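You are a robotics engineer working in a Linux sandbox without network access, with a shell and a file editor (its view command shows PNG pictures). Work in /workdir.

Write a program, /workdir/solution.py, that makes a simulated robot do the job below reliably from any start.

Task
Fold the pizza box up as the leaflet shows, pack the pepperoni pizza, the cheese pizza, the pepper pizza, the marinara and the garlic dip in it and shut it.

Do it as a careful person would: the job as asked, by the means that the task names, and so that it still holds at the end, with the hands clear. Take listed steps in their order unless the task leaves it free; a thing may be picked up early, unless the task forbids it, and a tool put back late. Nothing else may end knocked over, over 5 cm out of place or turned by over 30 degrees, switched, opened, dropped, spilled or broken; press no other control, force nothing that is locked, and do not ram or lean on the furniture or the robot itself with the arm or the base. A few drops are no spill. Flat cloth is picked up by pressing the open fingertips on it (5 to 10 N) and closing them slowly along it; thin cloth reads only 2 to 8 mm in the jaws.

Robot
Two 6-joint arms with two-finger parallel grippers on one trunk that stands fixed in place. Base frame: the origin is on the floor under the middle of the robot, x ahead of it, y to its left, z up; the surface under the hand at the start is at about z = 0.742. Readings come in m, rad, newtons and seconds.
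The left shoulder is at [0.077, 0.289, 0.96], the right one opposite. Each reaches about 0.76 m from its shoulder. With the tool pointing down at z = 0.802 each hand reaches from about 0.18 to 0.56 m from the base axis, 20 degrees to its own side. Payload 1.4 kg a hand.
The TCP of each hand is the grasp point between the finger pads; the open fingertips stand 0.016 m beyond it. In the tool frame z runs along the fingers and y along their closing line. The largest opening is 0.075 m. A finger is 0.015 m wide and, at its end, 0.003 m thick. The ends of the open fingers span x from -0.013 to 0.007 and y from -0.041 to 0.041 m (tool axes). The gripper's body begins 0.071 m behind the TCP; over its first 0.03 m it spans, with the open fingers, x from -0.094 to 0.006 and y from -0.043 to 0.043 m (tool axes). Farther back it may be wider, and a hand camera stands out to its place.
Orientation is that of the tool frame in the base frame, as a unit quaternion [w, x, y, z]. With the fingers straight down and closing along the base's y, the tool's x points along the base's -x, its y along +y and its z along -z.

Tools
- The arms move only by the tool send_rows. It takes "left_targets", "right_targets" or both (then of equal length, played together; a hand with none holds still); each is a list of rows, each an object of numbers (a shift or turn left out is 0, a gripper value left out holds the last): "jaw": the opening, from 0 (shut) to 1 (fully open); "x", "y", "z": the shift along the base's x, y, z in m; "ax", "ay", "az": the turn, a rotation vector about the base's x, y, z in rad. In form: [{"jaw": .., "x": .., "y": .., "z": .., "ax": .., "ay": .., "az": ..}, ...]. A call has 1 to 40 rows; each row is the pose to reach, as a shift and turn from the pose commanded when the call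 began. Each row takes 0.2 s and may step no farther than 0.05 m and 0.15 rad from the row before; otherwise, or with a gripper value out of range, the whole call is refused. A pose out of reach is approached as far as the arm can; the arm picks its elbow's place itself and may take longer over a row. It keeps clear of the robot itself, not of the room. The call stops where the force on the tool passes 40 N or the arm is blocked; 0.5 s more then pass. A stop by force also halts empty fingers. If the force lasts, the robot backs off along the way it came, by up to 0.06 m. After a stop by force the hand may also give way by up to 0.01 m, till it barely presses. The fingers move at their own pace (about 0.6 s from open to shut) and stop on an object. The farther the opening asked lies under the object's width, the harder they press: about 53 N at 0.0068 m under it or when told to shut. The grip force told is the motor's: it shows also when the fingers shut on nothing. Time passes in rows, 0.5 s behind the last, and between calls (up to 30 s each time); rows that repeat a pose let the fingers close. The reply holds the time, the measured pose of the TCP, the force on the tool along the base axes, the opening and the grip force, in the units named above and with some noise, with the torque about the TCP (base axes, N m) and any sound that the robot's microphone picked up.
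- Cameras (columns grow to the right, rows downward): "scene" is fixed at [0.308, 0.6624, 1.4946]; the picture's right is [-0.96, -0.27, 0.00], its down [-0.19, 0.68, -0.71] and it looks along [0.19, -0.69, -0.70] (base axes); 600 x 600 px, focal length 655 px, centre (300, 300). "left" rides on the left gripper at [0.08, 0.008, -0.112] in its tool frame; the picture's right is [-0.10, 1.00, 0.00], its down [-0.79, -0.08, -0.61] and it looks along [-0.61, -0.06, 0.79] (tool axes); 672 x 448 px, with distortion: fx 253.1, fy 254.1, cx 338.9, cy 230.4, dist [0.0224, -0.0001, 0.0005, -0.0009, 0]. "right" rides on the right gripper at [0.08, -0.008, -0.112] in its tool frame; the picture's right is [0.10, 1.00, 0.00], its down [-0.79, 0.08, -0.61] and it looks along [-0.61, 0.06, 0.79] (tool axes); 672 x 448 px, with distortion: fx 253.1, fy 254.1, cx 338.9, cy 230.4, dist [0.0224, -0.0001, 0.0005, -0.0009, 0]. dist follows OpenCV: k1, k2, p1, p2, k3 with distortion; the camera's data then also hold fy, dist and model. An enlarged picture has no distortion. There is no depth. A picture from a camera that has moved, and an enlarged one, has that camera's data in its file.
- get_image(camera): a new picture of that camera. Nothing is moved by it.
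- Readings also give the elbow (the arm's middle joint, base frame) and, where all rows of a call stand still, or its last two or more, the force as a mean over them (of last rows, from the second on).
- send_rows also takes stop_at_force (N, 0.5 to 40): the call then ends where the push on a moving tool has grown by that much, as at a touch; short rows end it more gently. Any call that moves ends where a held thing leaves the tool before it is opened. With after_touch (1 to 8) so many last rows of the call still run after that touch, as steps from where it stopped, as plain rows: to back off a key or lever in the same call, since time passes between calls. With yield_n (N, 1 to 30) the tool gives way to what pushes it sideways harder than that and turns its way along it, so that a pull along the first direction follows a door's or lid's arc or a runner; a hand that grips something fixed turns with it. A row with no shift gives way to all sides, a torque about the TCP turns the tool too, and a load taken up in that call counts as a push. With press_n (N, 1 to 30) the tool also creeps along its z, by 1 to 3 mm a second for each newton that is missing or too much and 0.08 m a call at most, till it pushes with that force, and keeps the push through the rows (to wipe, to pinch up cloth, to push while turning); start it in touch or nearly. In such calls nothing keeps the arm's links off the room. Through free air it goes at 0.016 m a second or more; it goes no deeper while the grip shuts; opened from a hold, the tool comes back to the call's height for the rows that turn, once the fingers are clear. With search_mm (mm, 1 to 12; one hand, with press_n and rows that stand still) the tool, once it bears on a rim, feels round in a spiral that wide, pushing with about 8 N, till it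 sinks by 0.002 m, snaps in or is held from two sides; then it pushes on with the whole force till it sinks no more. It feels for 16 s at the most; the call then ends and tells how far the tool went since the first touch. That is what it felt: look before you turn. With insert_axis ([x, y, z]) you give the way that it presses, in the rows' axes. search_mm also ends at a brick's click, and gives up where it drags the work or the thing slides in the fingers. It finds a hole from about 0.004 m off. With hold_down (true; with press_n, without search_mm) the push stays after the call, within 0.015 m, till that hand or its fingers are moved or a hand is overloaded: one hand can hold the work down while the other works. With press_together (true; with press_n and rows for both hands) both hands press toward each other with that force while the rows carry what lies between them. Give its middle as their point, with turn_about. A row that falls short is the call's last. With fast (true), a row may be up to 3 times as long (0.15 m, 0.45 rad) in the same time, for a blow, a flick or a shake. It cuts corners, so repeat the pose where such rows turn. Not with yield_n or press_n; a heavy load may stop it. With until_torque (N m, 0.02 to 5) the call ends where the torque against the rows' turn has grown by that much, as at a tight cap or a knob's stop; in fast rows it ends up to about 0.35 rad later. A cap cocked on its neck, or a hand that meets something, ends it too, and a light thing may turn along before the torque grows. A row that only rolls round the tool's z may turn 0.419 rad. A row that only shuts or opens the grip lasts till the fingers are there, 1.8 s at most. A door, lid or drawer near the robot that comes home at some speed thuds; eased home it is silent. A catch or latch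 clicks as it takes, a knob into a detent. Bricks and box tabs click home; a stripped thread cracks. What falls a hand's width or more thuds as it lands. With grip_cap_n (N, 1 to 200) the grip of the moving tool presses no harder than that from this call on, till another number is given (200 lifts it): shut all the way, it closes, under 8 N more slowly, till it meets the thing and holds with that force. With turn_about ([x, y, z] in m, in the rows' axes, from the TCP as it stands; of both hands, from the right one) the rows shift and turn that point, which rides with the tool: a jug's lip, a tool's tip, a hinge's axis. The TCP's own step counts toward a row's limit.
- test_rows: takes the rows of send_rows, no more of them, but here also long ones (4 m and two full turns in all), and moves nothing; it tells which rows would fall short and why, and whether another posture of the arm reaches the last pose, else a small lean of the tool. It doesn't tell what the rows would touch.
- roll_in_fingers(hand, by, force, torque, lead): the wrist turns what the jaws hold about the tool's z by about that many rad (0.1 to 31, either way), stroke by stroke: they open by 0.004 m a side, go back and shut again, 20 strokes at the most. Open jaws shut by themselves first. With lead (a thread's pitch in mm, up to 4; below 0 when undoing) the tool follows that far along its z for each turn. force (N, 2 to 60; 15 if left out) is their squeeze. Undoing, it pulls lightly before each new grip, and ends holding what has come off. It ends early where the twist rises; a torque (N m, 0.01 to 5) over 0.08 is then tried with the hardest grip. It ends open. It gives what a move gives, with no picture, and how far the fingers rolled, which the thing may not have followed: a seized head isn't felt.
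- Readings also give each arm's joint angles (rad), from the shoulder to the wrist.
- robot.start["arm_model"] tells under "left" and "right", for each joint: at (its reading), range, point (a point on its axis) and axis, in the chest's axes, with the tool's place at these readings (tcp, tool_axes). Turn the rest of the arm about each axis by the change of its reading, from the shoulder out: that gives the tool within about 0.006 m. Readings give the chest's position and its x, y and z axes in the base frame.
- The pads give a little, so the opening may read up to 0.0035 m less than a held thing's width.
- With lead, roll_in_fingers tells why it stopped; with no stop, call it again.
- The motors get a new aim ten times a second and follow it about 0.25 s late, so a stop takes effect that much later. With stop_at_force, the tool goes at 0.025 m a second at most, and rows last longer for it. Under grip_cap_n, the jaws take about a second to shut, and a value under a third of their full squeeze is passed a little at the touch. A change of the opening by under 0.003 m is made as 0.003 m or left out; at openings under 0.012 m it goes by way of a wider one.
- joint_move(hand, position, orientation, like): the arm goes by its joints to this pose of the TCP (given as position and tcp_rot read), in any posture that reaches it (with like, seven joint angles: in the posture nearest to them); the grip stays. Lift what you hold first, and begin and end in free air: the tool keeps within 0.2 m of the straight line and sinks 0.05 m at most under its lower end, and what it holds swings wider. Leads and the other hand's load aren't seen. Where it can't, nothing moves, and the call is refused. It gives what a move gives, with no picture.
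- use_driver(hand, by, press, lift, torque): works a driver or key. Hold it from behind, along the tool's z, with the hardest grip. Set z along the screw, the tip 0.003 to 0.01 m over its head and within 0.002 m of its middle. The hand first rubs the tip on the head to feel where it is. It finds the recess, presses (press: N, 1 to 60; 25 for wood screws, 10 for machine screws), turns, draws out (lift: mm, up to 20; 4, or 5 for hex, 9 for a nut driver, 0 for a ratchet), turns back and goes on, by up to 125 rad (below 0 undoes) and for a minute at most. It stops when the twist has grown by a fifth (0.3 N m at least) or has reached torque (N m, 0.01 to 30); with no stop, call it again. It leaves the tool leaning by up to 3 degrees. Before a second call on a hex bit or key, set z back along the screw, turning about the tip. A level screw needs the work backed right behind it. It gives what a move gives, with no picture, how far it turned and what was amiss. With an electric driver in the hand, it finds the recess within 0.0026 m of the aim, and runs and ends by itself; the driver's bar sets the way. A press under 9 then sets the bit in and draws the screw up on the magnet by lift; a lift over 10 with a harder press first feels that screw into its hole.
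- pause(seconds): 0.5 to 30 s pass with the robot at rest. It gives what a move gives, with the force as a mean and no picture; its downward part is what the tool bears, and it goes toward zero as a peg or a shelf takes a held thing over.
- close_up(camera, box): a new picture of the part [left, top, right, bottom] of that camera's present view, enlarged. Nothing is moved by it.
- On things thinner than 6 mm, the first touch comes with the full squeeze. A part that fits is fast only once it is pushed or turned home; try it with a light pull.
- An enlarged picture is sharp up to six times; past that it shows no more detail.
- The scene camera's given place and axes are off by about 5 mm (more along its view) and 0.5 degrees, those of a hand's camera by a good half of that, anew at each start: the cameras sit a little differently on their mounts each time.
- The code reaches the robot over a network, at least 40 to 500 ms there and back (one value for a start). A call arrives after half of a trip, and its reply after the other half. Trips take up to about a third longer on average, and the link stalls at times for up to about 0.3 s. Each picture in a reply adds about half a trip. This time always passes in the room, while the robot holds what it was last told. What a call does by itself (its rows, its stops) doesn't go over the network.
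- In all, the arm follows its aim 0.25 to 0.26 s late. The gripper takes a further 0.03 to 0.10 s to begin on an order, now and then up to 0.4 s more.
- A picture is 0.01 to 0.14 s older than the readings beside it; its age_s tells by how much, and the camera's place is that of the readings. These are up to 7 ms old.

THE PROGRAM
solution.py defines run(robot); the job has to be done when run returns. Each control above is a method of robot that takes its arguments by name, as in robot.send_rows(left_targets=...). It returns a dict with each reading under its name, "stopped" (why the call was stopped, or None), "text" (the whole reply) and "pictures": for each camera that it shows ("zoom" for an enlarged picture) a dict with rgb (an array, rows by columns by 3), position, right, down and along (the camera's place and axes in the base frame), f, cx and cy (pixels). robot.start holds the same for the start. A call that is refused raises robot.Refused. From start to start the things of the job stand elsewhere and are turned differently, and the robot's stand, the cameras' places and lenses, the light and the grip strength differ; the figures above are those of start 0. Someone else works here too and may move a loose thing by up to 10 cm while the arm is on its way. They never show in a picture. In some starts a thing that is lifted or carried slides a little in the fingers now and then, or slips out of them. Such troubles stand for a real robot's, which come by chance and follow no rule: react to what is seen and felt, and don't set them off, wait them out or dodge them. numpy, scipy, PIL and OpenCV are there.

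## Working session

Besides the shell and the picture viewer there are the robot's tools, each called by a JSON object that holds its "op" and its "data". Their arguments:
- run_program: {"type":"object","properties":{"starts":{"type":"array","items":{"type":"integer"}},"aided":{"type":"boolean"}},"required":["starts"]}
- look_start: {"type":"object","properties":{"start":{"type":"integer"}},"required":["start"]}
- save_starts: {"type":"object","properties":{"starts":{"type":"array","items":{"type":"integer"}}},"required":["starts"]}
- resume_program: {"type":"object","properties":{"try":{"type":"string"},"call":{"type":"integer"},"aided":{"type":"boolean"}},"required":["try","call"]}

Start 0 reads:
time: 0.0
left_position: [0.3153, 0.105, 0.9549]
left_tcp_rot: [0.001, 0.003, 1.0, -0.005]
left_ft_force: [0.2, 0.7, -0.1]
left_moment: [0.0, -0.01, 0.02]
left_finger_gap: 0.075
left_finger_force: 0.0
left_joint angles: [0.574, 0.325, 0.0, 1.546, 1.265, 1.562, 0.569]
left_elbow: [0.148, 0.2431, 1.21]
right_position: [0.3376, -0.2022, 0.9541]
right_tcp_rot: [0.0, -0.001, 1.0, 0.003]
right_ft_force: [-0.6, 0.4, -0.6]
right_moment: [0.03, 0.0, -0.01]
right_finger_gap: 0.075
right_finger_force: 0.0
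right_joint angles: [0.293, 0.248, 0.0, 1.648, 1.244, 1.566, 0.291]
right_elbow: [0.1412, -0.2761, 1.216]
chest position: [-0.0001, 0.0, 0.9599]
chest axes: [[1.0, -0.0003, 0.0], [0.0003, 1.0, 0.0], [0.0, 0.0, 1.0]]
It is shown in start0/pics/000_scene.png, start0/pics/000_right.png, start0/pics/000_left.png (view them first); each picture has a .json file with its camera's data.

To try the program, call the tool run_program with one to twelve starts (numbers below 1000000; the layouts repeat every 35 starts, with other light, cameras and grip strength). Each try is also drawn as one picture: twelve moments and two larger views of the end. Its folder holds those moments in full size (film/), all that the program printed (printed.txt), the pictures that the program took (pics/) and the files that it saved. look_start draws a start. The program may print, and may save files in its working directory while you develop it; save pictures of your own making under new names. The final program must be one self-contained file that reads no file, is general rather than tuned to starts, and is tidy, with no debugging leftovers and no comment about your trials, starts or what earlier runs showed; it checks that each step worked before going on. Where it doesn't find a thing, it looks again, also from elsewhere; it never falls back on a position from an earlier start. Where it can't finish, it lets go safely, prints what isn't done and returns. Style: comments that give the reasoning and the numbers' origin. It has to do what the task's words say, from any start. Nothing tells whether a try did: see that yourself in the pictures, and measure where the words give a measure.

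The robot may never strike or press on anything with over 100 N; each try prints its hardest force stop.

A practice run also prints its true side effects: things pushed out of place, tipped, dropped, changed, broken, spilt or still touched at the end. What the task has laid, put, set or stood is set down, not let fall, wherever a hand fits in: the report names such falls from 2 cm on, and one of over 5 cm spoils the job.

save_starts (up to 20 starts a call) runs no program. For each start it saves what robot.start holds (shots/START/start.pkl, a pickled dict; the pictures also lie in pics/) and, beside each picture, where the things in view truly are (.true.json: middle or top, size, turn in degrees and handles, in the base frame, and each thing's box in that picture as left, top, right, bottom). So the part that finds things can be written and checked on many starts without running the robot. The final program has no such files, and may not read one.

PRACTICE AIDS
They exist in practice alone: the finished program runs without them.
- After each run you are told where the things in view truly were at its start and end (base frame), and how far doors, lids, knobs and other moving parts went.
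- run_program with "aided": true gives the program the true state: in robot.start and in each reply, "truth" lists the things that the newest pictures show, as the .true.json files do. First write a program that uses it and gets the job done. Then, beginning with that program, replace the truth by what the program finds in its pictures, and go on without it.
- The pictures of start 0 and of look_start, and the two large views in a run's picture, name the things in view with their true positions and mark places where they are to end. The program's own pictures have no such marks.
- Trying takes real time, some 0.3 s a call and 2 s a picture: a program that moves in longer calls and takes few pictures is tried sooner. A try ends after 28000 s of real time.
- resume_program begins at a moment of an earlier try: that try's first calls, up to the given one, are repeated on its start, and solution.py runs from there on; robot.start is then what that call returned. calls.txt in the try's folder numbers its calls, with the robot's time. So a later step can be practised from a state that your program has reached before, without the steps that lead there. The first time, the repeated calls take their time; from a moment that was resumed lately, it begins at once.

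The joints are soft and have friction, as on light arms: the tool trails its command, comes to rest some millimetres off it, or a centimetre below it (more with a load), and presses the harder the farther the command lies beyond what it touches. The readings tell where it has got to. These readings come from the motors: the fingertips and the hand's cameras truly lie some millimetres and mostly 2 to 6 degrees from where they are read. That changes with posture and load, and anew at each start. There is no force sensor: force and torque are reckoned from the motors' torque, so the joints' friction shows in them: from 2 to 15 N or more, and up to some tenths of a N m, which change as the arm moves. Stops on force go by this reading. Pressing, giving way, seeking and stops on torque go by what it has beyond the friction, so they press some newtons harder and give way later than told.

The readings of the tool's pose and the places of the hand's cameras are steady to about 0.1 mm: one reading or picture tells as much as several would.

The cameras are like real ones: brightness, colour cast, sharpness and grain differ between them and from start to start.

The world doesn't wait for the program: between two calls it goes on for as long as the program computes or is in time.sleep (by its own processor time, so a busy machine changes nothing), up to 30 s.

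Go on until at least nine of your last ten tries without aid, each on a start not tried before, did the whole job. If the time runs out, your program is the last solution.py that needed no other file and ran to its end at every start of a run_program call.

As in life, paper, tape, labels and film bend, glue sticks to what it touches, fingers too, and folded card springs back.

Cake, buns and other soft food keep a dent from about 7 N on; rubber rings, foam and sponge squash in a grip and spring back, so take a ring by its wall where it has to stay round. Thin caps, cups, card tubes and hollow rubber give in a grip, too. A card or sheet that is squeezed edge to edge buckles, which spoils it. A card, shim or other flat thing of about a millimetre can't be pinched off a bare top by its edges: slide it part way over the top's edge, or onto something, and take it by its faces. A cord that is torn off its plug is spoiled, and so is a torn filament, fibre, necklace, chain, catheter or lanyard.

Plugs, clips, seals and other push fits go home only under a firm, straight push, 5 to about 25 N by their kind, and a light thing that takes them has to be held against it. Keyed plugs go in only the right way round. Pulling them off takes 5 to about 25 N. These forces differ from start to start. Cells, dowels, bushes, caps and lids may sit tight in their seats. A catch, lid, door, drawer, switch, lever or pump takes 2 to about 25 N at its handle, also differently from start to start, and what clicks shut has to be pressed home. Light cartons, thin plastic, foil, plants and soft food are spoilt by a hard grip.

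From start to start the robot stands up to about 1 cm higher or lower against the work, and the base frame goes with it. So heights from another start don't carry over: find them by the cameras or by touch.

```bash
cd /workdir; ls -laR . | head -60; cat start0/pics/*.json; nproc; free -g
```

```text
.:
total 16
drwxr-xr-x  4 agent agent 4096 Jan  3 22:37 .
drwxr-xr-x 22 root  root  4096 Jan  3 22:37 ..
drwxr-xr-x  2 agent agent 4096 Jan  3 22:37 pics
drwxr-xr-x  3 agent agent 4096 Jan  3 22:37 start0

./pics:
total 8
drwxr-xr-x 2 agent agent 4096 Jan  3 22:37 .
drwxr-xr-x 4 agent agent 4096 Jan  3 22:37 ..

./start0:
total 12
drwxr-xr-x 3 agent agent 4096 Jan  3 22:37 .
drwxr-xr-x 4 agent agent 4096 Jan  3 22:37 ..
drwxr-xr-x 2 agent agent 4096 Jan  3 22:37 pics

./start0/pics:
total 1404
drwxr-xr-x 2 agent agent   4096 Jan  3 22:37 .
drwxr-xr-x 3 agent agent   4096 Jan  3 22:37 ..
-rw-r--r-- 1 agent agent    278 Jan  1  1970 000_left.json
-rw-r--r-- 1 agent agent 389587 Jan  1  1970 000_left.png
-rw-r--r-- 1 agent agent    278 Jan  1  1970 000_right.json
-rw-r--r-- 1 agent agent 392692 Jan  1  1970 000_right.png
-rw-r--r-- 1 agent agent    196 Jan  1  1970 000_scene.json
-rw-r--r-- 1 agent agent 629429 Jan  1  1970 000_scene.png
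{"position": [0.2348, 0.1145, 1.0665], "right": [0.1022, 0.9947, -0.0111], "down": [0.7861, -0.074, 0.6136], "along": [0.6096, -0.0715, -0.7895], "f": 253.1, "cx": 338.9, "cy": 230.4, "fy": 254.1, "dist": [0.0224, -0.0001, 0.0005, -0.0009, 0], "model": "radial", "age_s": 0.036}{"position": [0.2574, -0.2115, 1.0659], "right": [-0.0991, 0.9951, 0.0051], "down": [0.7871, 0.0752, 0.6122], "along": [0.6088, 0.0647, -0.7907], "f": 253.1, "cx": 338.9, "cy": 230.4, "fy": 254.1, "dist": [0.0224, -0.0001, 0.0005, -0.0009, 0], "model": "radial", "age_s": 0.041}{"position": [0.308, 0.6624, 1.4946], "right": [-0.9629, -0.2699, 0.0], "down": [-0.1897, 0.6767, -0.7114], "along": [0.192, -0.685, -0.7027], "f": 655.1, "cx": 300.0, "cy": 300.0, "age_s": 0.075}2
               total        used        free      shared  buff/cache   available
Mem:               3           0           3           0           0           3
Swap:              0           0           0
```

View /workdir/start0/pics/000_scene.png

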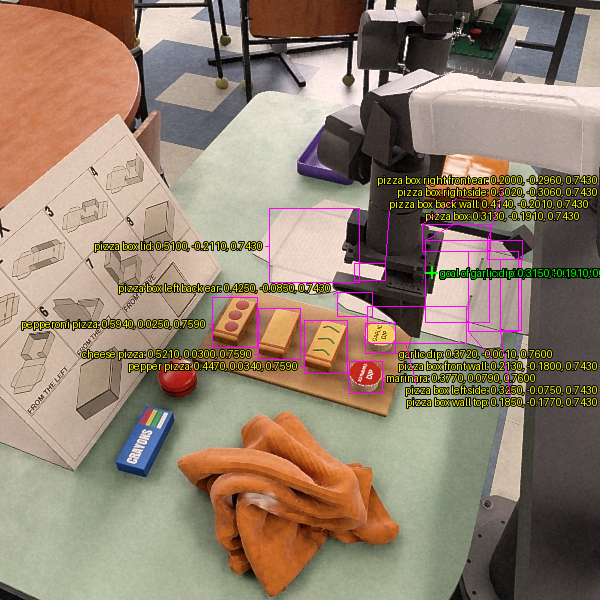

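View /workdir/start0/pics/000_right.png

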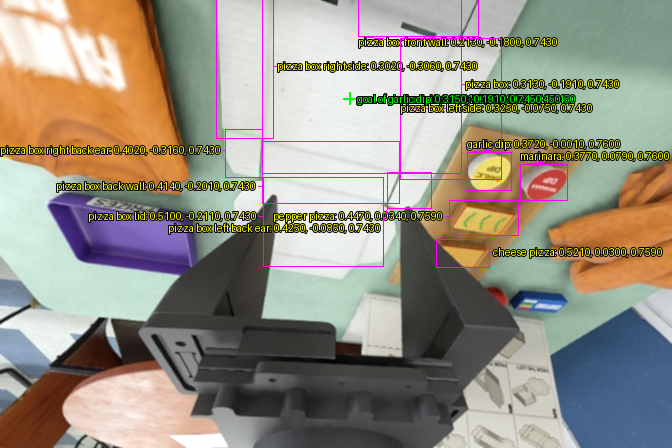

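View /workdir/start0/pics/000_left.png

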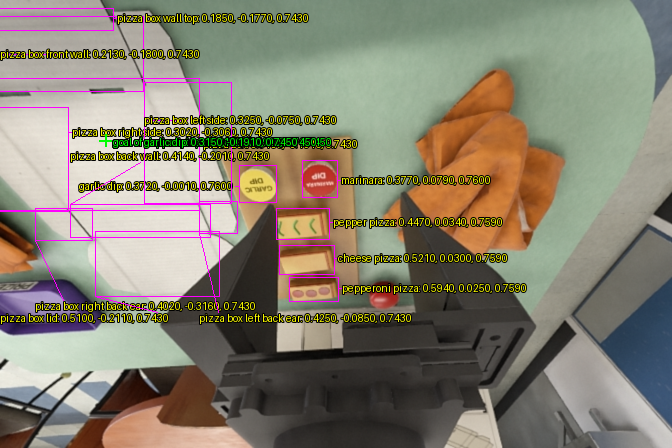

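{"op": "save_starts", "data": {"starts": [0,1,2,3,4,5,6,7,8,9,10,11,12,13,14,15,16,17,18,19]}}

```text
shots/0: start.pkl, pics/000_scene.true.json, pics/000_right.true.json, pics/000_left.true.json
shots/1: start.pkl, pics/000_scene.true.json, pics/000_right.true.json, pics/000_left.true.json
shots/2: start.pkl, pics/000_scene.true.json, pics/000_right.true.json, pics/000_left.true.json
shots/3: start.pkl, pics/000_scene.true.json, pics/000_right.true.json, pics/000_left.true.json
shots/4: start.pkl, pics/000_scene.true.json, pics/000_right.true.json, pics/000_left.true.json
shots/5: start.pkl, pics/000_scene.true.json, pics/000_right.true.json, pics/000_left.true.json
shots/6: start.pkl, pics/000_scene.true.json, pics/000_right.true.json, pics/000_left.true.json
shots/7: start.pkl, pics/000_scene.true.json, pics/000_right.true.json, pics/000_left.true.json
shots/8: start.pkl, pics/000_scene.true.json, pics/000_right.true.json, pics/000_left.true.json
shots/9: start.pkl, pics/000_scene.true.json, pics/000_right.true.json, pics/000_left.true.json
shots/10: start.pkl, pics/000_scene.true.json, pics/000_right.true.json, pics/000_left.true.json
shots/11: start.pkl, pics/000_scene.true.json, pics/000_right.true.json, pics/000_left.true.json
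shots/12: start.pkl, pics/000_scene.true.json, pics/000_right.true.json, pics/000_left.true.json
shots/13: start.pkl, pics/000_scene.true.json, pics/000_right.true.json, pics/000_left.true.json
shots/14: start.pkl, pics/000_scene.true.json, pics/000_right.true.json, pics/000_left.true.json
shots/15: start.pkl, pics/000_scene.true.json, pics/000_right.true.json, pics/000_left.true.json
shots/16: start.pkl, pics/000_scene.true.json, pics/000_right.true.json, pics/000_left.true.json
shots/17: start.pkl, pics/000_scene.true.json, pics/000_right.true.json, pics/000_left.true.json
shots/18: start.pkl, pics/000_scene.true.json, pics/000_right.true.json, pics/000_left.true.json
shots/19: start.pkl, pics/000_scene.true.json, pics/000_right.true.json, pics/000_left.true.json
```

```bash
cd /workdir; ls shots shots/0 shots/0/pics; cat shots/0/pics/*scene.true.json; python3 -c "import sys,numpy,scipy,cv2,PIL;print(sys.version,numpy.__version__,scipy.__version__,cv2.__version__)"; pip list 2>/dev/null
```

```text
shots:
0
1
10
11
12
13
14
15
16
17
18
19
2
3
4
5
6
7
8
9

shots/0:
pics
start.pkl

shots/0/pics:
000_left.json
000_left.png
000_left.true.json
000_right.json
000_right.png
000_right.true.json
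000_scene.json
000_scene.png
000_scene.true.json
{"time_s": 0.0, "things": [{"name": "pizza box", "centre": [0.313, -0.191, 0.743], "size": [0.183, 0.153, 0.003], "yaw": -96.0, "tilt": 0, "foot_top_z": [0.742, 0.745], "box": [425, 240, 489, 322]}, {"name": "pepperoni pizza", "centre": [0.594, 0.025, 0.759], "size": [0.086, 0.042, 0.019], "yaw": -93.0, "tilt": 0, "foot_top_z": [0.75, 0.768], "box": [212, 297, 257, 347]}, {"name": "pizza box inside", "top": [0.315, -0.191, 0.745], "size": [0.156, 0.116], "yaw": -96.0}, {"name": "cheese pizza", "centre": [0.521, 0.03, 0.759], "size": [0.086, 0.042, 0.019], "yaw": -91.0, "tilt": 0, "foot_top_z": [0.75, 0.768], "box": [258, 308, 300, 359]}, {"name": "pepper pizza", "centre": [0.447, 0.034, 0.759], "size": [0.086, 0.042, 0.019], "yaw": -94.0, "tilt": 0, "foot_top_z": [0.75, 0.768], "box": [304, 320, 347, 373]}, {"name": "marinara", "centre": [0.377, 0.079, 0.76], "size": [0.045, 0.045, 0.021], "yaw": -94.0, "tilt": 0, "foot_top_z": [0.75, 0.771], "box": [349, 361, 382, 393]}, {"name": "garlic dip", "centre": [0.372, -0.001, 0.76], "size": [0.045, 0.045, 0.021], "yaw": -94.0, "tilt": 0, "foot_top_z": [0.75, 0.771], "box": [365, 323, 395, 353]}, {"name": "pizza box back wall", "centre": [0.414, -0.201, 0.743], "moves": "turns", "axis": [-0.1, -0.99, 0.0], "pivot": [0.39, -0.198, 0.743], "now": -0.0, "shut_open": [90.0, 0.0], "box": [354, 263, 385, 280]}, {"name": "pizza box right side", "centre": [0.302, -0.306, 0.743], "moves": "turns", "axis": [-0.99, 0.1, 0.0], "pivot": [0.304, -0.282, 0.743], "now": 0.0, "shut_open": [90.0, 0.0], "box": [422, 224, 490, 251]}, {"name": "pizza box front wall", "centre": [0.213, -0.18, 0.743], "moves": "turns", "axis": [0.1, 0.99, 0.0], "pivot": [0.237, -0.183, 0.743], "now": -0.0, "shut_open":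 [90.0, 0.0], "box": [468, 251, 518, 331]}, {"name": "pizza box left side", "centre": [0.325, -0.075, 0.743], "moves": "turns", "axis": [0.99, -0.1, 0.0], "pivot": [0.323, -0.1, 0.743], "now": 0.0, "shut_open": [90.0, 0.0], "box": [367, 306, 466, 343]}, {"name": "pizza box right back ear", "centre": [0.402, -0.316, 0.743], "handles": [[0.423, -0.314, 0.743]], "moves": "turns", "axis": [-0.1, -0.99, 0.0], "pivot": [0.374, -0.314, 0.743], "now": 0.0, "shut_open": [90.0, 0.0]}, {"name": "pizza box left back ear", "centre": [0.425, -0.085, 0.743], "handles": [[0.445, -0.097, 0.743]], "moves": "turns", "axis": [-0.1, -0.99, 0.0], "pivot": [0.398, -0.082, 0.743], "now": 0.0, "shut_open": [90.0, 0.0], "box": [337, 292, 372, 316]}, {"name": "pizza box wall top", "centre": [0.185, -0.177, 0.743], "moves": "turns", "axis": [0.1, 0.99, 0.0], "pivot": [0.188, -0.178, 0.743], "now": -0.0, "shut_open": [90.0, 0.0], "box": [500, 259, 521, 330]}, {"name": "pizza box right front ear", "centre": [0.2, -0.296, 0.743], "handles": [[0.177, -0.289, 0.743]], "moves": "turns", "axis": [0.1, 0.99, 0.0], "pivot": [0.229, -0.299, 0.743], "now": -0.0, "shut_open": [90.0, 0.0], "box": [487, 240, 522, 259]}, {"name": "pizza box lid", "centre": [0.51, -0.211, 0.743], "moves": "turns", "axis": [-0.1, -0.99, 0.0], "pivot": [0.438, -0.203, 0.743], "now": 0.0, "shut_open": [90.0, 0.0], "box": [269, 208, 359, 282]}]}3.13.15 (main, Aug  5 2026, 12:25:43) [GCC 15.3.0] 2.3.5 1.16.1 4.12.0
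```

```bash
cd /workdir; cat > /tmp/mont.py <<'E'
import sys
from PIL import Image, ImageDraw
out=sys.argv[1]; cols=int(sys.argv[2]); sc=float(sys.argv[3]); fs=sys.argv[4:]
ims=[Image.open(f).convert('RGB') for f in fs]
ims=[i.resize((int(i.width*sc),int(i.height*sc)),Image.LANCZOS) for i in ims]
w=max(i.width for i in ims);h=max(i.height for i in ims)
rows=(len(ims)+cols-1)//cols
M=Image.new('RGB',(w*cols,h*rows))
for k,i in enumerate(ims):
    M.paste(i,((k%cols)*w,(k//cols)*h))
    d=ImageDraw.Draw(M); t='/'.join(fs[k].split('/')[-3:])
    d.rectangle([(k%cols)*w,(k//cols)*h,(k%cols)*w+6*len(t)+4,(k//cols)*h+12],fill=(0,0,0))
    d.text(((k%cols)*w+2,(k//cols)*h),t,fill=(255,255,0))
M.save(out)
E
mkdir -p tools v; cp /tmp/mont.py tools/; python3 tools/mont.py v/m.png 3 0.9 shots/{0,1,2,3,4,5}/pics/000_scene.png
python3 - <<'E'
import json,pickle
for s in range(20):
    T={}
    for c in ['scene','left','right']:
        for t in json.load(open(f'shots/{s}/pics/000_{c}.true.json'))['things']: T[t['name']]=t
    if s==0:
        for k,t in T.items(): print({a:b for a,b in t.items() if a!='box'})
    print(s,[(n[:6],T[n]['centre'],T[n]['yaw']) for n in ['pizza box','pepperoni pizza','cheese pizza','pepper pizza','marinara','garlic dip'] if n in T], T['pizza box']['size'])
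d=pickle.load(open('shots/0/start.pkl','rb'))
for k,v in d.items():
    if k!='pictures': print(k,v)
E
```

```text
{'name': 'pizza box', 'centre': [0.313, -0.191, 0.743], 'size': [0.183, 0.153, 0.003], 'yaw': -96.0, 'tilt': 0, 'foot_top_z': [0.742, 0.745]}
{'name': 'pepperoni pizza', 'centre': [0.594, 0.025, 0.759], 'size': [0.086, 0.042, 0.019], 'yaw': -93.0, 'tilt': 0, 'foot_top_z': [0.75, 0.768]}
{'name': 'pizza box inside', 'top': [0.315, -0.191, 0.745], 'size': [0.156, 0.116], 'yaw': -96.0}
{'name': 'cheese pizza', 'centre': [0.521, 0.03, 0.759], 'size': [0.086, 0.042, 0.019], 'yaw': -91.0, 'tilt': 0, 'foot_top_z': [0.75, 0.768]}
{'name': 'pepper pizza', 'centre': [0.447, 0.034, 0.759], 'size': [0.086, 0.042, 0.019], 'yaw': -94.0, 'tilt': 0, 'foot_top_z': [0.75, 0.768]}
{'name': 'marinara', 'centre': [0.377, 0.079, 0.76], 'size': [0.045, 0.045, 0.021], 'yaw': -94.0, 'tilt': 0, 'foot_top_z': [0.75, 0.771]}
{'name': 'garlic dip', 'centre': [0.372, -0.001, 0.76], 'size': [0.045, 0.045, 0.021], 'yaw': -94.0, 'tilt': 0, 'foot_top_z': [0.75, 0.771]}
{'name': 'pizza box back wall', 'centre': [0.414, -0.201, 0.743], 'moves': 'turns', 'axis': [-0.1, -0.99, 0.0], 'pivot': [0.39, -0.198, 0.743], 'now': -0.0, 'shut_open': [90.0, 0.0]}
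{'name': 'pizza box right side', 'centre': [0.302, -0.306, 0.743], 'moves': 'turns', 'axis': [-0.99, 0.1, 0.0], 'pivot': [0.304, -0.282, 0.743], 'now': 0.0, 'shut_open': [90.0, 0.0]}
{'name': 'pizza box front wall', 'centre': [0.213, -0.18, 0.743], 'moves': 'turns', 'axis': [0.1, 0.99, 0.0], 'pivot': [0.237, -0.183, 0.743], 'now': -0.0, 'shut_open': [90.0, 0.0]}
{'name': 'pizza box left side', 'centre': [0.325, -0.075, 0.743], 'moves': 'turns', 'axis': [0.99, -0.1, 0.0], 'pivot': [0.323, -0.1, 0.743], 'now': 0.0, 'shut_open': [90.0, 0.0]}
{'name': 'pizza box right back ear', 'centre': [0.402, -0.316, 0.743], 'handles': [[0.423, -0.314, 0.743]], 'moves': 'turns', 'axis': [-0.1, -0.99, 0.0], 'pivot': [0.374, -0.314, 0.743], 'now': 0.0, 'shut_open': [90.0, 0.0]}
{'name': 'pizza box left back ear', 'centre': [0.425, -0.085, 0.743], 'handles': [[0.445, -0.097, 0.743]], 'moves': 'turns', 'axis': [-0.1, -0.99, 0.0], 'pivot': [0.398, -0.082, 0.743], 'now': 0.0, 'shut_open': [90.0, 0.0]}
{'name': 'pizza box wall top', 'centre': [0.185, -0.177, 0.743], 'moves': 'turns', 'axis': [0.1, 0.99, 0.0], 'pivot': [0.188, -0.178, 0.743], 'now': -0.0, 'shut_open': [90.0, 0.0]}
{'name': 'pizza box right front ear', 'centre': [0.2, -0.296, 0.743], 'handles': [[0.177, -0.289, 0.743]], 'moves': 'turns', 'axis': [0.1, 0.99, 0.0], 'pivot': [0.229, -0.299, 0.743], 'now': -0.0, 'shut_open': [90.0, 0.0]}
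{'name': 'pizza box lid', 'centre': [0.51, -0.211, 0.743], 'moves': 'turns', 'axis': [-0.1, -0.99, 0.0], 'pivot': [0.438, -0.203, 0.743], 'now': 0.0, 'shut_open': [90.0, 0.0]}
0 [('pizza ', [0.313, -0.191, 0.743], -96.0), ('pepper', [0.594, 0.025, 0.759], -93.0), ('cheese', [0.521, 0.03, 0.759], -91.0), ('pepper', [0.447, 0.034, 0.759], -94.0), ('marina', [0.377, 0.079, 0.76], -94.0), ('garlic', [0.372, -0.001, 0.76], -94.0)] [0.183, 0.153, 0.003]
1 [('pizza ', [0.388, -0.152, 0.734], -93.0), ('pepper', [0.556, 0.12, 0.75], -90.0), ('cheese', [0.482, 0.121, 0.75], -88.0), ('pepper', [0.408, 0.122, 0.75], -91.0), ('marina', [0.337, 0.164, 0.751], -91.0), ('garlic', [0.335, 0.084, 0.751], -91.0)] [0.183, 0.153, 0.003]
2 [('pizza ', [0.453, -0.175, 0.735], -87.0), ('pepper', [0.572, 0.089, 0.751], -84.0), ('cheese', [0.499, 0.082, 0.751], -83.0), ('pepper', [0.425, 0.076, 0.751], -86.0), ('marina', [0.35, 0.11, 0.752], -85.0), ('garlic', [0.356, 0.031, 0.752], -85.0)] [0.183, 0.153, 0.003]
3 [('pizza ', [0.332, -0.103, 0.75], -89.0), ('pepper', [0.594, 0.15, 0.766], -93.0), ('cheese', [0.521, 0.155, 0.766], -91.0), ('pepper', [0.447, 0.16, 0.766], -94.0), ('marina', [0.378, 0.204, 0.767], -94.0), ('garlic', [0.372, 0.125, 0.767], -94.0)] [0.183, 0.153, 0.003]
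4 [('pizza ', [0.402, -0.183, 0.742], -87.0), ('pepper', [0.569, 0.097, 0.758], -85.0), ('cheese', [0.495, 0.091, 0.758], -83.0), ('pepper', [0.421, 0.086, 0.758], -86.0), ('marina', [0.346, 0.12, 0.759], -86.0), ('garlic', [0.352, 0.04, 0.759], -86.0)] [0.183, 0.153, 0.003]
5 [('pizza ', [0.381, -0.106, 0.732], -77.0), ('pepper', [0.661, 0.173, 0.748], -87.0), ('cheese', [0.587, 0.17, 0.748], -85.0), ('pepper', [0.513, 0.168, 0.748], -88.0), ('marina', [0.44, 0.206, 0.749], -88.0), ('garlic', [0.443, 0.126, 0.749], -88.0)] [0.183, 0.153, 0.003]
6 [('pizza ', [0.375, -0.102, 0.747], -97.0), ('pepper', [0.534, 0.157, 0.763], -84.0), ('cheese', [0.46, 0.15, 0.763], -82.0), ('pepper', [0.387, 0.144, 0.763], -85.0), ('marina', [0.311, 0.178, 0.764], -85.0), ('garlic', [0.318, 0.098, 0.764], -85.0)] [0.183, 0.153, 0.003]
7 [('pizza ', [0.356, -0.136, 0.745], -105.0), ('pepper', [0.659, 0.075, 0.761], -93.0), ('cheese', [0.586, 0.08, 0.761], -91.0), ('pepper', [0.512, 0.086, 0.761], -94.0), ('marina', [0.443, 0.131, 0.762], -94.0), ('garlic', [0.437, 0.051, 0.762], -94.0)] [0.183, 0.153, 0.003]
8 [('pizza ', [0.366, -0.204, 0.748], -100.0), ('pepper', [0.534, 0.052, 0.764], -91.0), ('cheese', [0.46, 0.054, 0.764], -89.0), ('pepper', [0.386, 0.056, 0.764], -92.0), ('marina', [0.315, 0.098, 0.765], -91.0), ('garlic', [0.313, 0.018, 0.765], -91.0)] [0.183, 0.153, 0.003]
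9 [('pizza ', [0.425, -0.095, 0.746], -97.0), ('pepper', [0.621, 0.171, 0.762], -84.0), ('cheese', [0.547, 0.163, 0.762], -82.0), ('pepper', [0.474, 0.156, 0.762], -85.0), ('marina', [0.398, 0.189, 0.763], -84.0), ('garlic', [0.406, 0.109, 0.763], -84.0)] [0.183, 0.153, 0.003]
10 [('pizza ', [0.381, -0.158, 0.737], -94.0), ('pepper', [0.582, 0.08, 0.753], -96.0), ('cheese', [0.509, 0.088, 0.753], -94.0), ('pepper', [0.435, 0.096, 0.753], -97.0), ('marina', [0.368, 0.144, 0.754], -96.0), ('garlic', [0.359, 0.065, 0.754], -96.0)] [0.183, 0.153, 0.003]
11 [('pizza ', [0.408, -0.094, 0.747], -96.0), ('pepper', [0.57, 0.16, 0.763], -91.0), ('cheese', [0.496, 0.162, 0.763], -89.0), ('pepper', [0.422, 0.164, 0.763], -92.0), ('marina', [0.351, 0.206, 0.764], -92.0), ('garlic', [0.349, 0.126, 0.764], -92.0)] [0.183, 0.153, 0.003]
12 [('pizza ', [0.35, -0.038, 0.739], -97.0), ('pepper', [0.585, 0.218, 0.755], -84.0), ('cheese', [0.511, 0.211, 0.755], -82.0), ('pepper', [0.437, 0.204, 0.755], -85.0), ('marina', [0.362, 0.237, 0.756], -85.0), ('garlic', [0.369, 0.157, 0.756], -85.0)] [0.183, 0.153, 0.003]
13 [('pizza ', [0.344, -0.1, 0.749], -100.0), ('pepper', [0.632, 0.144, 0.765], -91.0), ('cheese', [0.558, 0.146, 0.765], -89.0), ('pepper', [0.484, 0.148, 0.765], -92.0), ('marina', [0.413, 0.19, 0.766], -91.0), ('garlic', [0.411, 0.11, 0.766], -91.0)] [0.183, 0.153, 0.003]
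14 [('pizza ', [0.374, -0.145, 0.749], -76.0), ('pepper', [0.571, 0.135, 0.764], -86.0), ('cheese', [0.497, 0.131, 0.764], -85.0), ('pepper', [0.423, 0.128, 0.764], -88.0), ('marina', [0.349, 0.164, 0.766], -87.0), ('garlic', [0.353, 0.084, 0.766], -87.0)] [0.183, 0.153, 0.003]
15 [('pizza ', [0.465, -0.183, 0.74], -87.0), ('pepper', [0.61, 0.11, 0.756], -83.0), ('cheese', [0.537, 0.102, 0.756], -81.0), ('pepper', [0.463, 0.094, 0.756], -84.0), ('marina', [0.387, 0.126, 0.757], -84.0), ('garlic', [0.396, 0.046, 0.757], -84.0)] [0.183, 0.153, 0.003]
16 [('pizza ', [0.324, -0.105, 0.739], -93.0), ('pepper', [0.617, 0.126, 0.755], -89.0), ('cheese', [0.543, 0.126, 0.755], -87.0), ('pepper', [0.469, 0.126, 0.755], -90.0), ('marina', [0.396, 0.165, 0.756], -90.0), ('garlic', [0.397, 0.085, 0.756], -90.0)] [0.183, 0.153, 0.003]
17 [('pizza ', [0.345, -0.076, 0.744], -86.0), ('pepper', [0.644, 0.163, 0.76], -89.0), ('cheese', [0.57, 0.162, 0.76], -87.0), ('pepper', [0.496, 0.161, 0.76], -90.0), ('marina', [0.423, 0.2, 0.761], -89.0), ('garlic', [0.424, 0.12, 0.761], -89.0)] [0.183, 0.153, 0.003]
18 [('pizza ', [0.407, -0.207, 0.745], -93.0), ('pepper', [0.594, 0.042, 0.761], -90.0), ('cheese', [0.52, 0.042, 0.761], -88.0), ('pepper', [0.446, 0.043, 0.761], -91.0), ('marina', [0.374, 0.083, 0.762], -90.0), ('garlic', [0.374, 0.003, 0.762], -90.0)] [0.183, 0.153, 0.003]
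19 [('pizza ', [0.456, -0.032, 0.743], -84.0), ('pepper', [0.563, 0.23, 0.759], -88.0), ('cheese', [0.489, 0.229, 0.759], -86.0), ('pepper', [0.415, 0.227, 0.759], -89.0), ('marina', [0.342, 0.266, 0.76], -89.0), ('garlic', [0.344, 0.186, 0.76], -89.0)] [0.183, 0.153, 0.003]
stopped None
text time: 0.0
left_position: [0.3153, 0.105, 0.9549]
left_tcp_rot: [0.001, 0.003, 1.0, -0.005]
left_ft_force: [0.2, 0.7, -0.1]
left_moment: [0.0, -0.01, 0.02]
left_finger_gap: 0.075
left_finger_force: 0.0
left_joint angles: [0.574, 0.325, 0.0, 1.546, 1.265, 1.562, 0.569]
left_elbow: [0.148, 0.2431, 1.21]
right_position: [0.3376, -0.2022, 0.9541]
right_tcp_rot: [0.0, -0.001, 1.0, 0.003]
right_ft_force: [-0.6, 0.4, -0.6]
right_moment: [0.03, 0.0, -0.01]
right_finger_gap: 0.075
right_finger_force: 0.0
right_joint angles: [0.293, 0.248, 0.0, 1.648, 1.244, 1.566, 0.291]
right_elbow: [0.1412, -0.2761, 1.216]
chest position: [-0.0001, 0.0, 0.9599]
chest axes: [[1.0, -0.0003, 0.0], [0.0003, 1.0, 0.0], [0.0, 0.0, 1.0]]
time 0.0
left_position [0.3153, 0.105, 0.9549]
left_tcp_rot [0.001, 0.003, 1.0, -0.005]
left_ft_force [0.2, 0.7, -0.1]
left_moment [0.0, -0.01, 0.02]
left_finger_gap 0.075
left_finger_force 0.0
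left_joint angles [0.574, 0.325, 0.0, 1.546, 1.265, 1.562, 0.569]
left_elbow [0.148, 0.2431, 1.21]
right_position [0.3376, -0.2022, 0.9541]
right_tcp_rot [0.0, -0.001, 1.0, 0.003]
right_ft_force [-0.6, 0.4, -0.6]
right_moment [0.03, 0.0, -0.01]
right_finger_gap 0.075
right_finger_force 0.0
right_joint angles [0.293, 0.248, 0.0, 1.648, 1.244, 1.566, 0.291]
right_elbow [0.1412, -0.2761, 1.216]
chest position [-0.0001, 0.0, 0.9599]
chest axes [[1.0, -0.0003, 0.0], [0.0003, 1.0, 0.0], [0.0, 0.0, 1.0]]
arm_model {'left': {'at': [0.57369, 0.32428, 0.0, 1.54601, 1.26467, 1.56242, 0.56898], 'range': [[-2.58309, 3.01942], [-1.53589, 2.05949], [0.0, 0.0], [0.03491, 3.05433], [-1.53589, 1.53589], [0.03491, 3.10669], [-2.05949, 2.05949]], 'point': [[0.06, 0.3, -0.0409], [0.0768, 0.2891, 0.0], [0.0768, 0.2891, 0.0], [0.1474, 0.2435, 0.2502], [0.3589, 0.1068, 0.2352], [0.3925, 0.0851, 0.1615], [0.3594, 0.1062, 0.1259]], 'axis': [[0.0, 0.0, -1.0], [0.5427, 0.8399, 0.0], [0.0, 0.0, 0.0], [0.5427, 0.8399, 0.0], [0.5427, 0.8399, 0.0], [0.8399, -0.5427, 0.0065], [-0.0009, 0.0106, 0.9999]], 'slides': [False, False, False, False, False, False, False], 'tcp': [0.3155, 0.105, -0.0051], 'tool_axes': [[-1.0, 0.0047, -0.0009], [0.0047, 0.9999, -0.0106], [0.0009, -0.0106, -0.9999]]}, 'right': {'at': [0.29304, 0.24801, 0.0, 1.64811, 1.24459, 1.56504, 0.2913], 'range': [[-2.58309, 3.01942], [-1.53589, 2.05949], [0.0, 0.0], [0.03491, 3.05433], [-1.53589, 1.53589], [0.03491, 3.10669], [-2.05949, 2.05949]], 'point': [[0.06, -0.3, -0.0409], [0.0791, -0.2942, 0.0], [0.0791, -0.2942, 0.0], [0.1412, -0.2755, 0.2559], [0.3818, -0.2029, 0.2345], [0.4197, -0.1915, 0.1605], [0.3818, -0.2027, 0.1252]], 'axis': [[0.0, 0.0, 1.0], [-0.2888, 0.9574, 0.0], [0.0, 0.0, 0.0], [-0.2888, 0.9574, 0.0], [-0.2888, 0.9574, 0.0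], [-0.9574, -0.2888, -0.0009], [-0.0008, 0.0058, -1.0]], 'slides': [False, False, False, False, False, False, False], 'tcp': [0.3377, -0.202, -0.0058], 'tool_axes': [[-1.0, -0.0017, 0.0008], [-0.0017, 1.0, 0.0058], [-0.0008, 0.0058, -1.0]]}}
```

View /workdir/v/m.png

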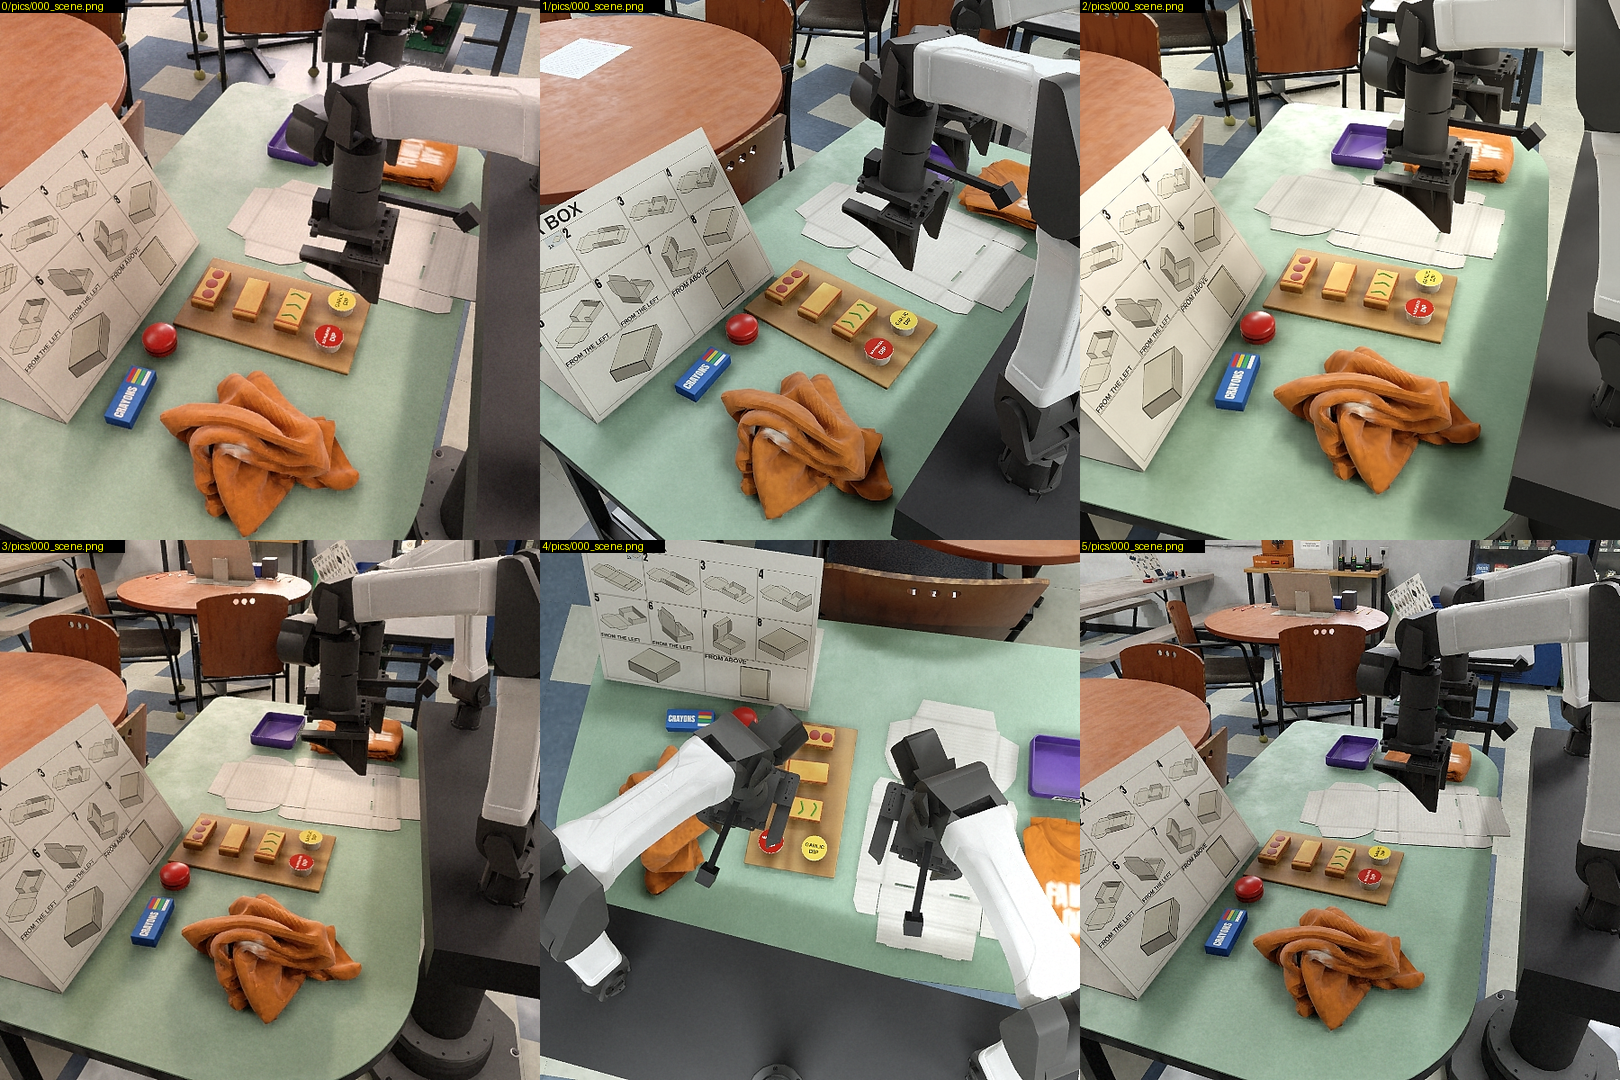

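```bash
cd /workdir; python3 tools/mont.py v/m.png 5 0.6 shots/{6,7,8,9,10,11,12,13,14,15,16,17,18,19}/pics/000_scene.png
for s in $(seq 0 19); do python3 -c "
import json;d=json.load(open('shots/$s/pics/000_scene.json'));l=json.load(open('shots/$s/pics/000_left.json'));print($s,d['position'],d['along'],d['f'],d.get('dist'),l['f'],l['cx'],l['cy'],l['dist'])"; done
cat > solution.py <<'E'
def run(robot):
    for box in ([40,0,180,90],[170,0,320,90],[40,50,190,140],[170,50,320,140],[50,100,190,190],[170,100,320,190]):
        r=robot.close_up(camera='scene',box=box)
    print(r['text'])
    rows=lambda s:[{'y':s*0.03*i,'z':0.008*i} for i in range(1,11)]
    r=robot.send_rows(left_targets=rows(1),right_targets=rows(-1))
    print(r['text'],r['pictures'].keys())
    robot.get_image(camera='scene')
    r=robot.close_up(camera='scene',box=[280,160,600,480])
    r=robot.close_up(camera='scene',box=[340,160,550,330])
    r=robot.close_up(camera='scene',box=[330,310,540,480])
E
```

```text
0 [0.308, 0.6624, 1.4946] [0.192, -0.685, -0.7027] 655.1 None 253.1 338.9 230.4 [0.0224, -0.0001, 0.0005, -0.0009, 0]
1 [0.0411, 0.7548, 1.494] [0.4417, -0.6144, -0.6538] 671.4 None 253.1 338.9 230.4 [0.0224, -0.0001, 0.0005, -0.0009, 0]
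2 [0.189, 0.8386, 1.4241] [0.2794, -0.737, -0.6155] 690.5 None 253.1 338.9 230.4 [0.0224, -0.0001, 0.0005, -0.0009, 0]
3 [0.2759, 0.914, 1.3861] [0.1839, -0.8019, -0.5685] 560.4 None 253.1 338.9 230.4 [0.0224, -0.0001, 0.0005, -0.0009, 0]
4 [0.1245, -0.0132, 1.8221] [0.2752, 0.0677, -0.959] 654.1 None 253.1 338.9 230.4 [0.0224, -0.0001, 0.0005, -0.0009, 0]
5 [0.2377, 0.9214, 1.3734] [0.2746, -0.8018, -0.5307] 543.0 None 253.1 338.9 230.4 [0.0224, -0.0001, 0.0005, -0.0009, 0]
6 [0.0906, 0.0478, 1.8228] [0.2811, 0.0539, -0.9582] 698.0 None 253.1 338.9 230.4 [0.0224, -0.0001, 0.0005, -0.0009, 0]
7 [0.1494, 0.9232, 1.9214] [0.2067, -0.5534, -0.8069] 760.4 None 253.1 338.9 230.4 [0.0224, -0.0001, 0.0005, -0.0009, 0]
8 [-0.3331, -0.6735, 1.7753] [0.5496, 0.4875, -0.6784] 805.5 None 253.1 338.9 230.4 [0.0224, -0.0001, 0.0005, -0.0009, 0]
9 [0.0595, 0.6646, 1.5871] [0.5099, -0.5011, -0.6992] 671.3 None 253.1 338.9 230.4 [0.0224, -0.0001, 0.0005, -0.0009, 0]
10 [0.0742, -0.5348, 1.496] [0.4697, 0.5072, -0.7226] 656.5 None 253.1 338.9 230.4 [0.0224, -0.0001, 0.0005, -0.0009, 0]
11 [0.1064, 1.1569, 1.6787] [0.2684, -0.7282, -0.6306] 824.2 None 253.1 338.9 230.4 [0.0224, -0.0001, 0.0005, -0.0009, 0]
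12 [0.1358, 0.9626, 1.3593] [0.3084, -0.7879, -0.5331] 574.8 None 253.1 338.9 230.4 [0.0224, -0.0001, 0.0005, -0.0009, 0]
13 [0.2732, 0.7466, 1.5516] [0.2288, -0.6774, -0.6992] 604.6 None 253.1 338.9 230.4 [0.0224, -0.0001, 0.0005, -0.0009, 0]
14 [0.231, 0.9267, 1.2136] [0.2275, -0.887, -0.4018] 578.1 None 253.1 338.9 230.4 [0.0224, -0.0001, 0.0005, -0.0009, 0]
15 [0.2145, 0.7722, 1.5023] [0.3036, -0.7013, -0.645] 698.2 None 253.1 338.9 230.4 [0.0224, -0.0001, 0.0005, -0.0009, 0]
16 [0.2206, 0.8305, 1.4721] [0.2592, -0.7062, -0.6588] 598.3 None 253.1 338.9 230.4 [0.0224, -0.0001, 0.0005, -0.0009, 0]
17 [0.2152, -0.4142, 1.5945] [0.2291, 0.5487, -0.804] 597.3 None 253.1 338.9 230.4 [0.0224, -0.0001, 0.0005, -0.0009, 0]
18 [0.1459, 0.9774, 1.7435] [0.2583, -0.6826, -0.6836] 824.2 None 253.1 338.9 230.4 [0.0224, -0.0001, 0.0005, -0.0009, 0]
19 [0.106, 0.1219, 1.778] [0.3079, 0.0632, -0.9493] 726.5 None 253.1 338.9 230.4 [0.0224, -0.0001, 0.0005, -0.0009, 0]
```

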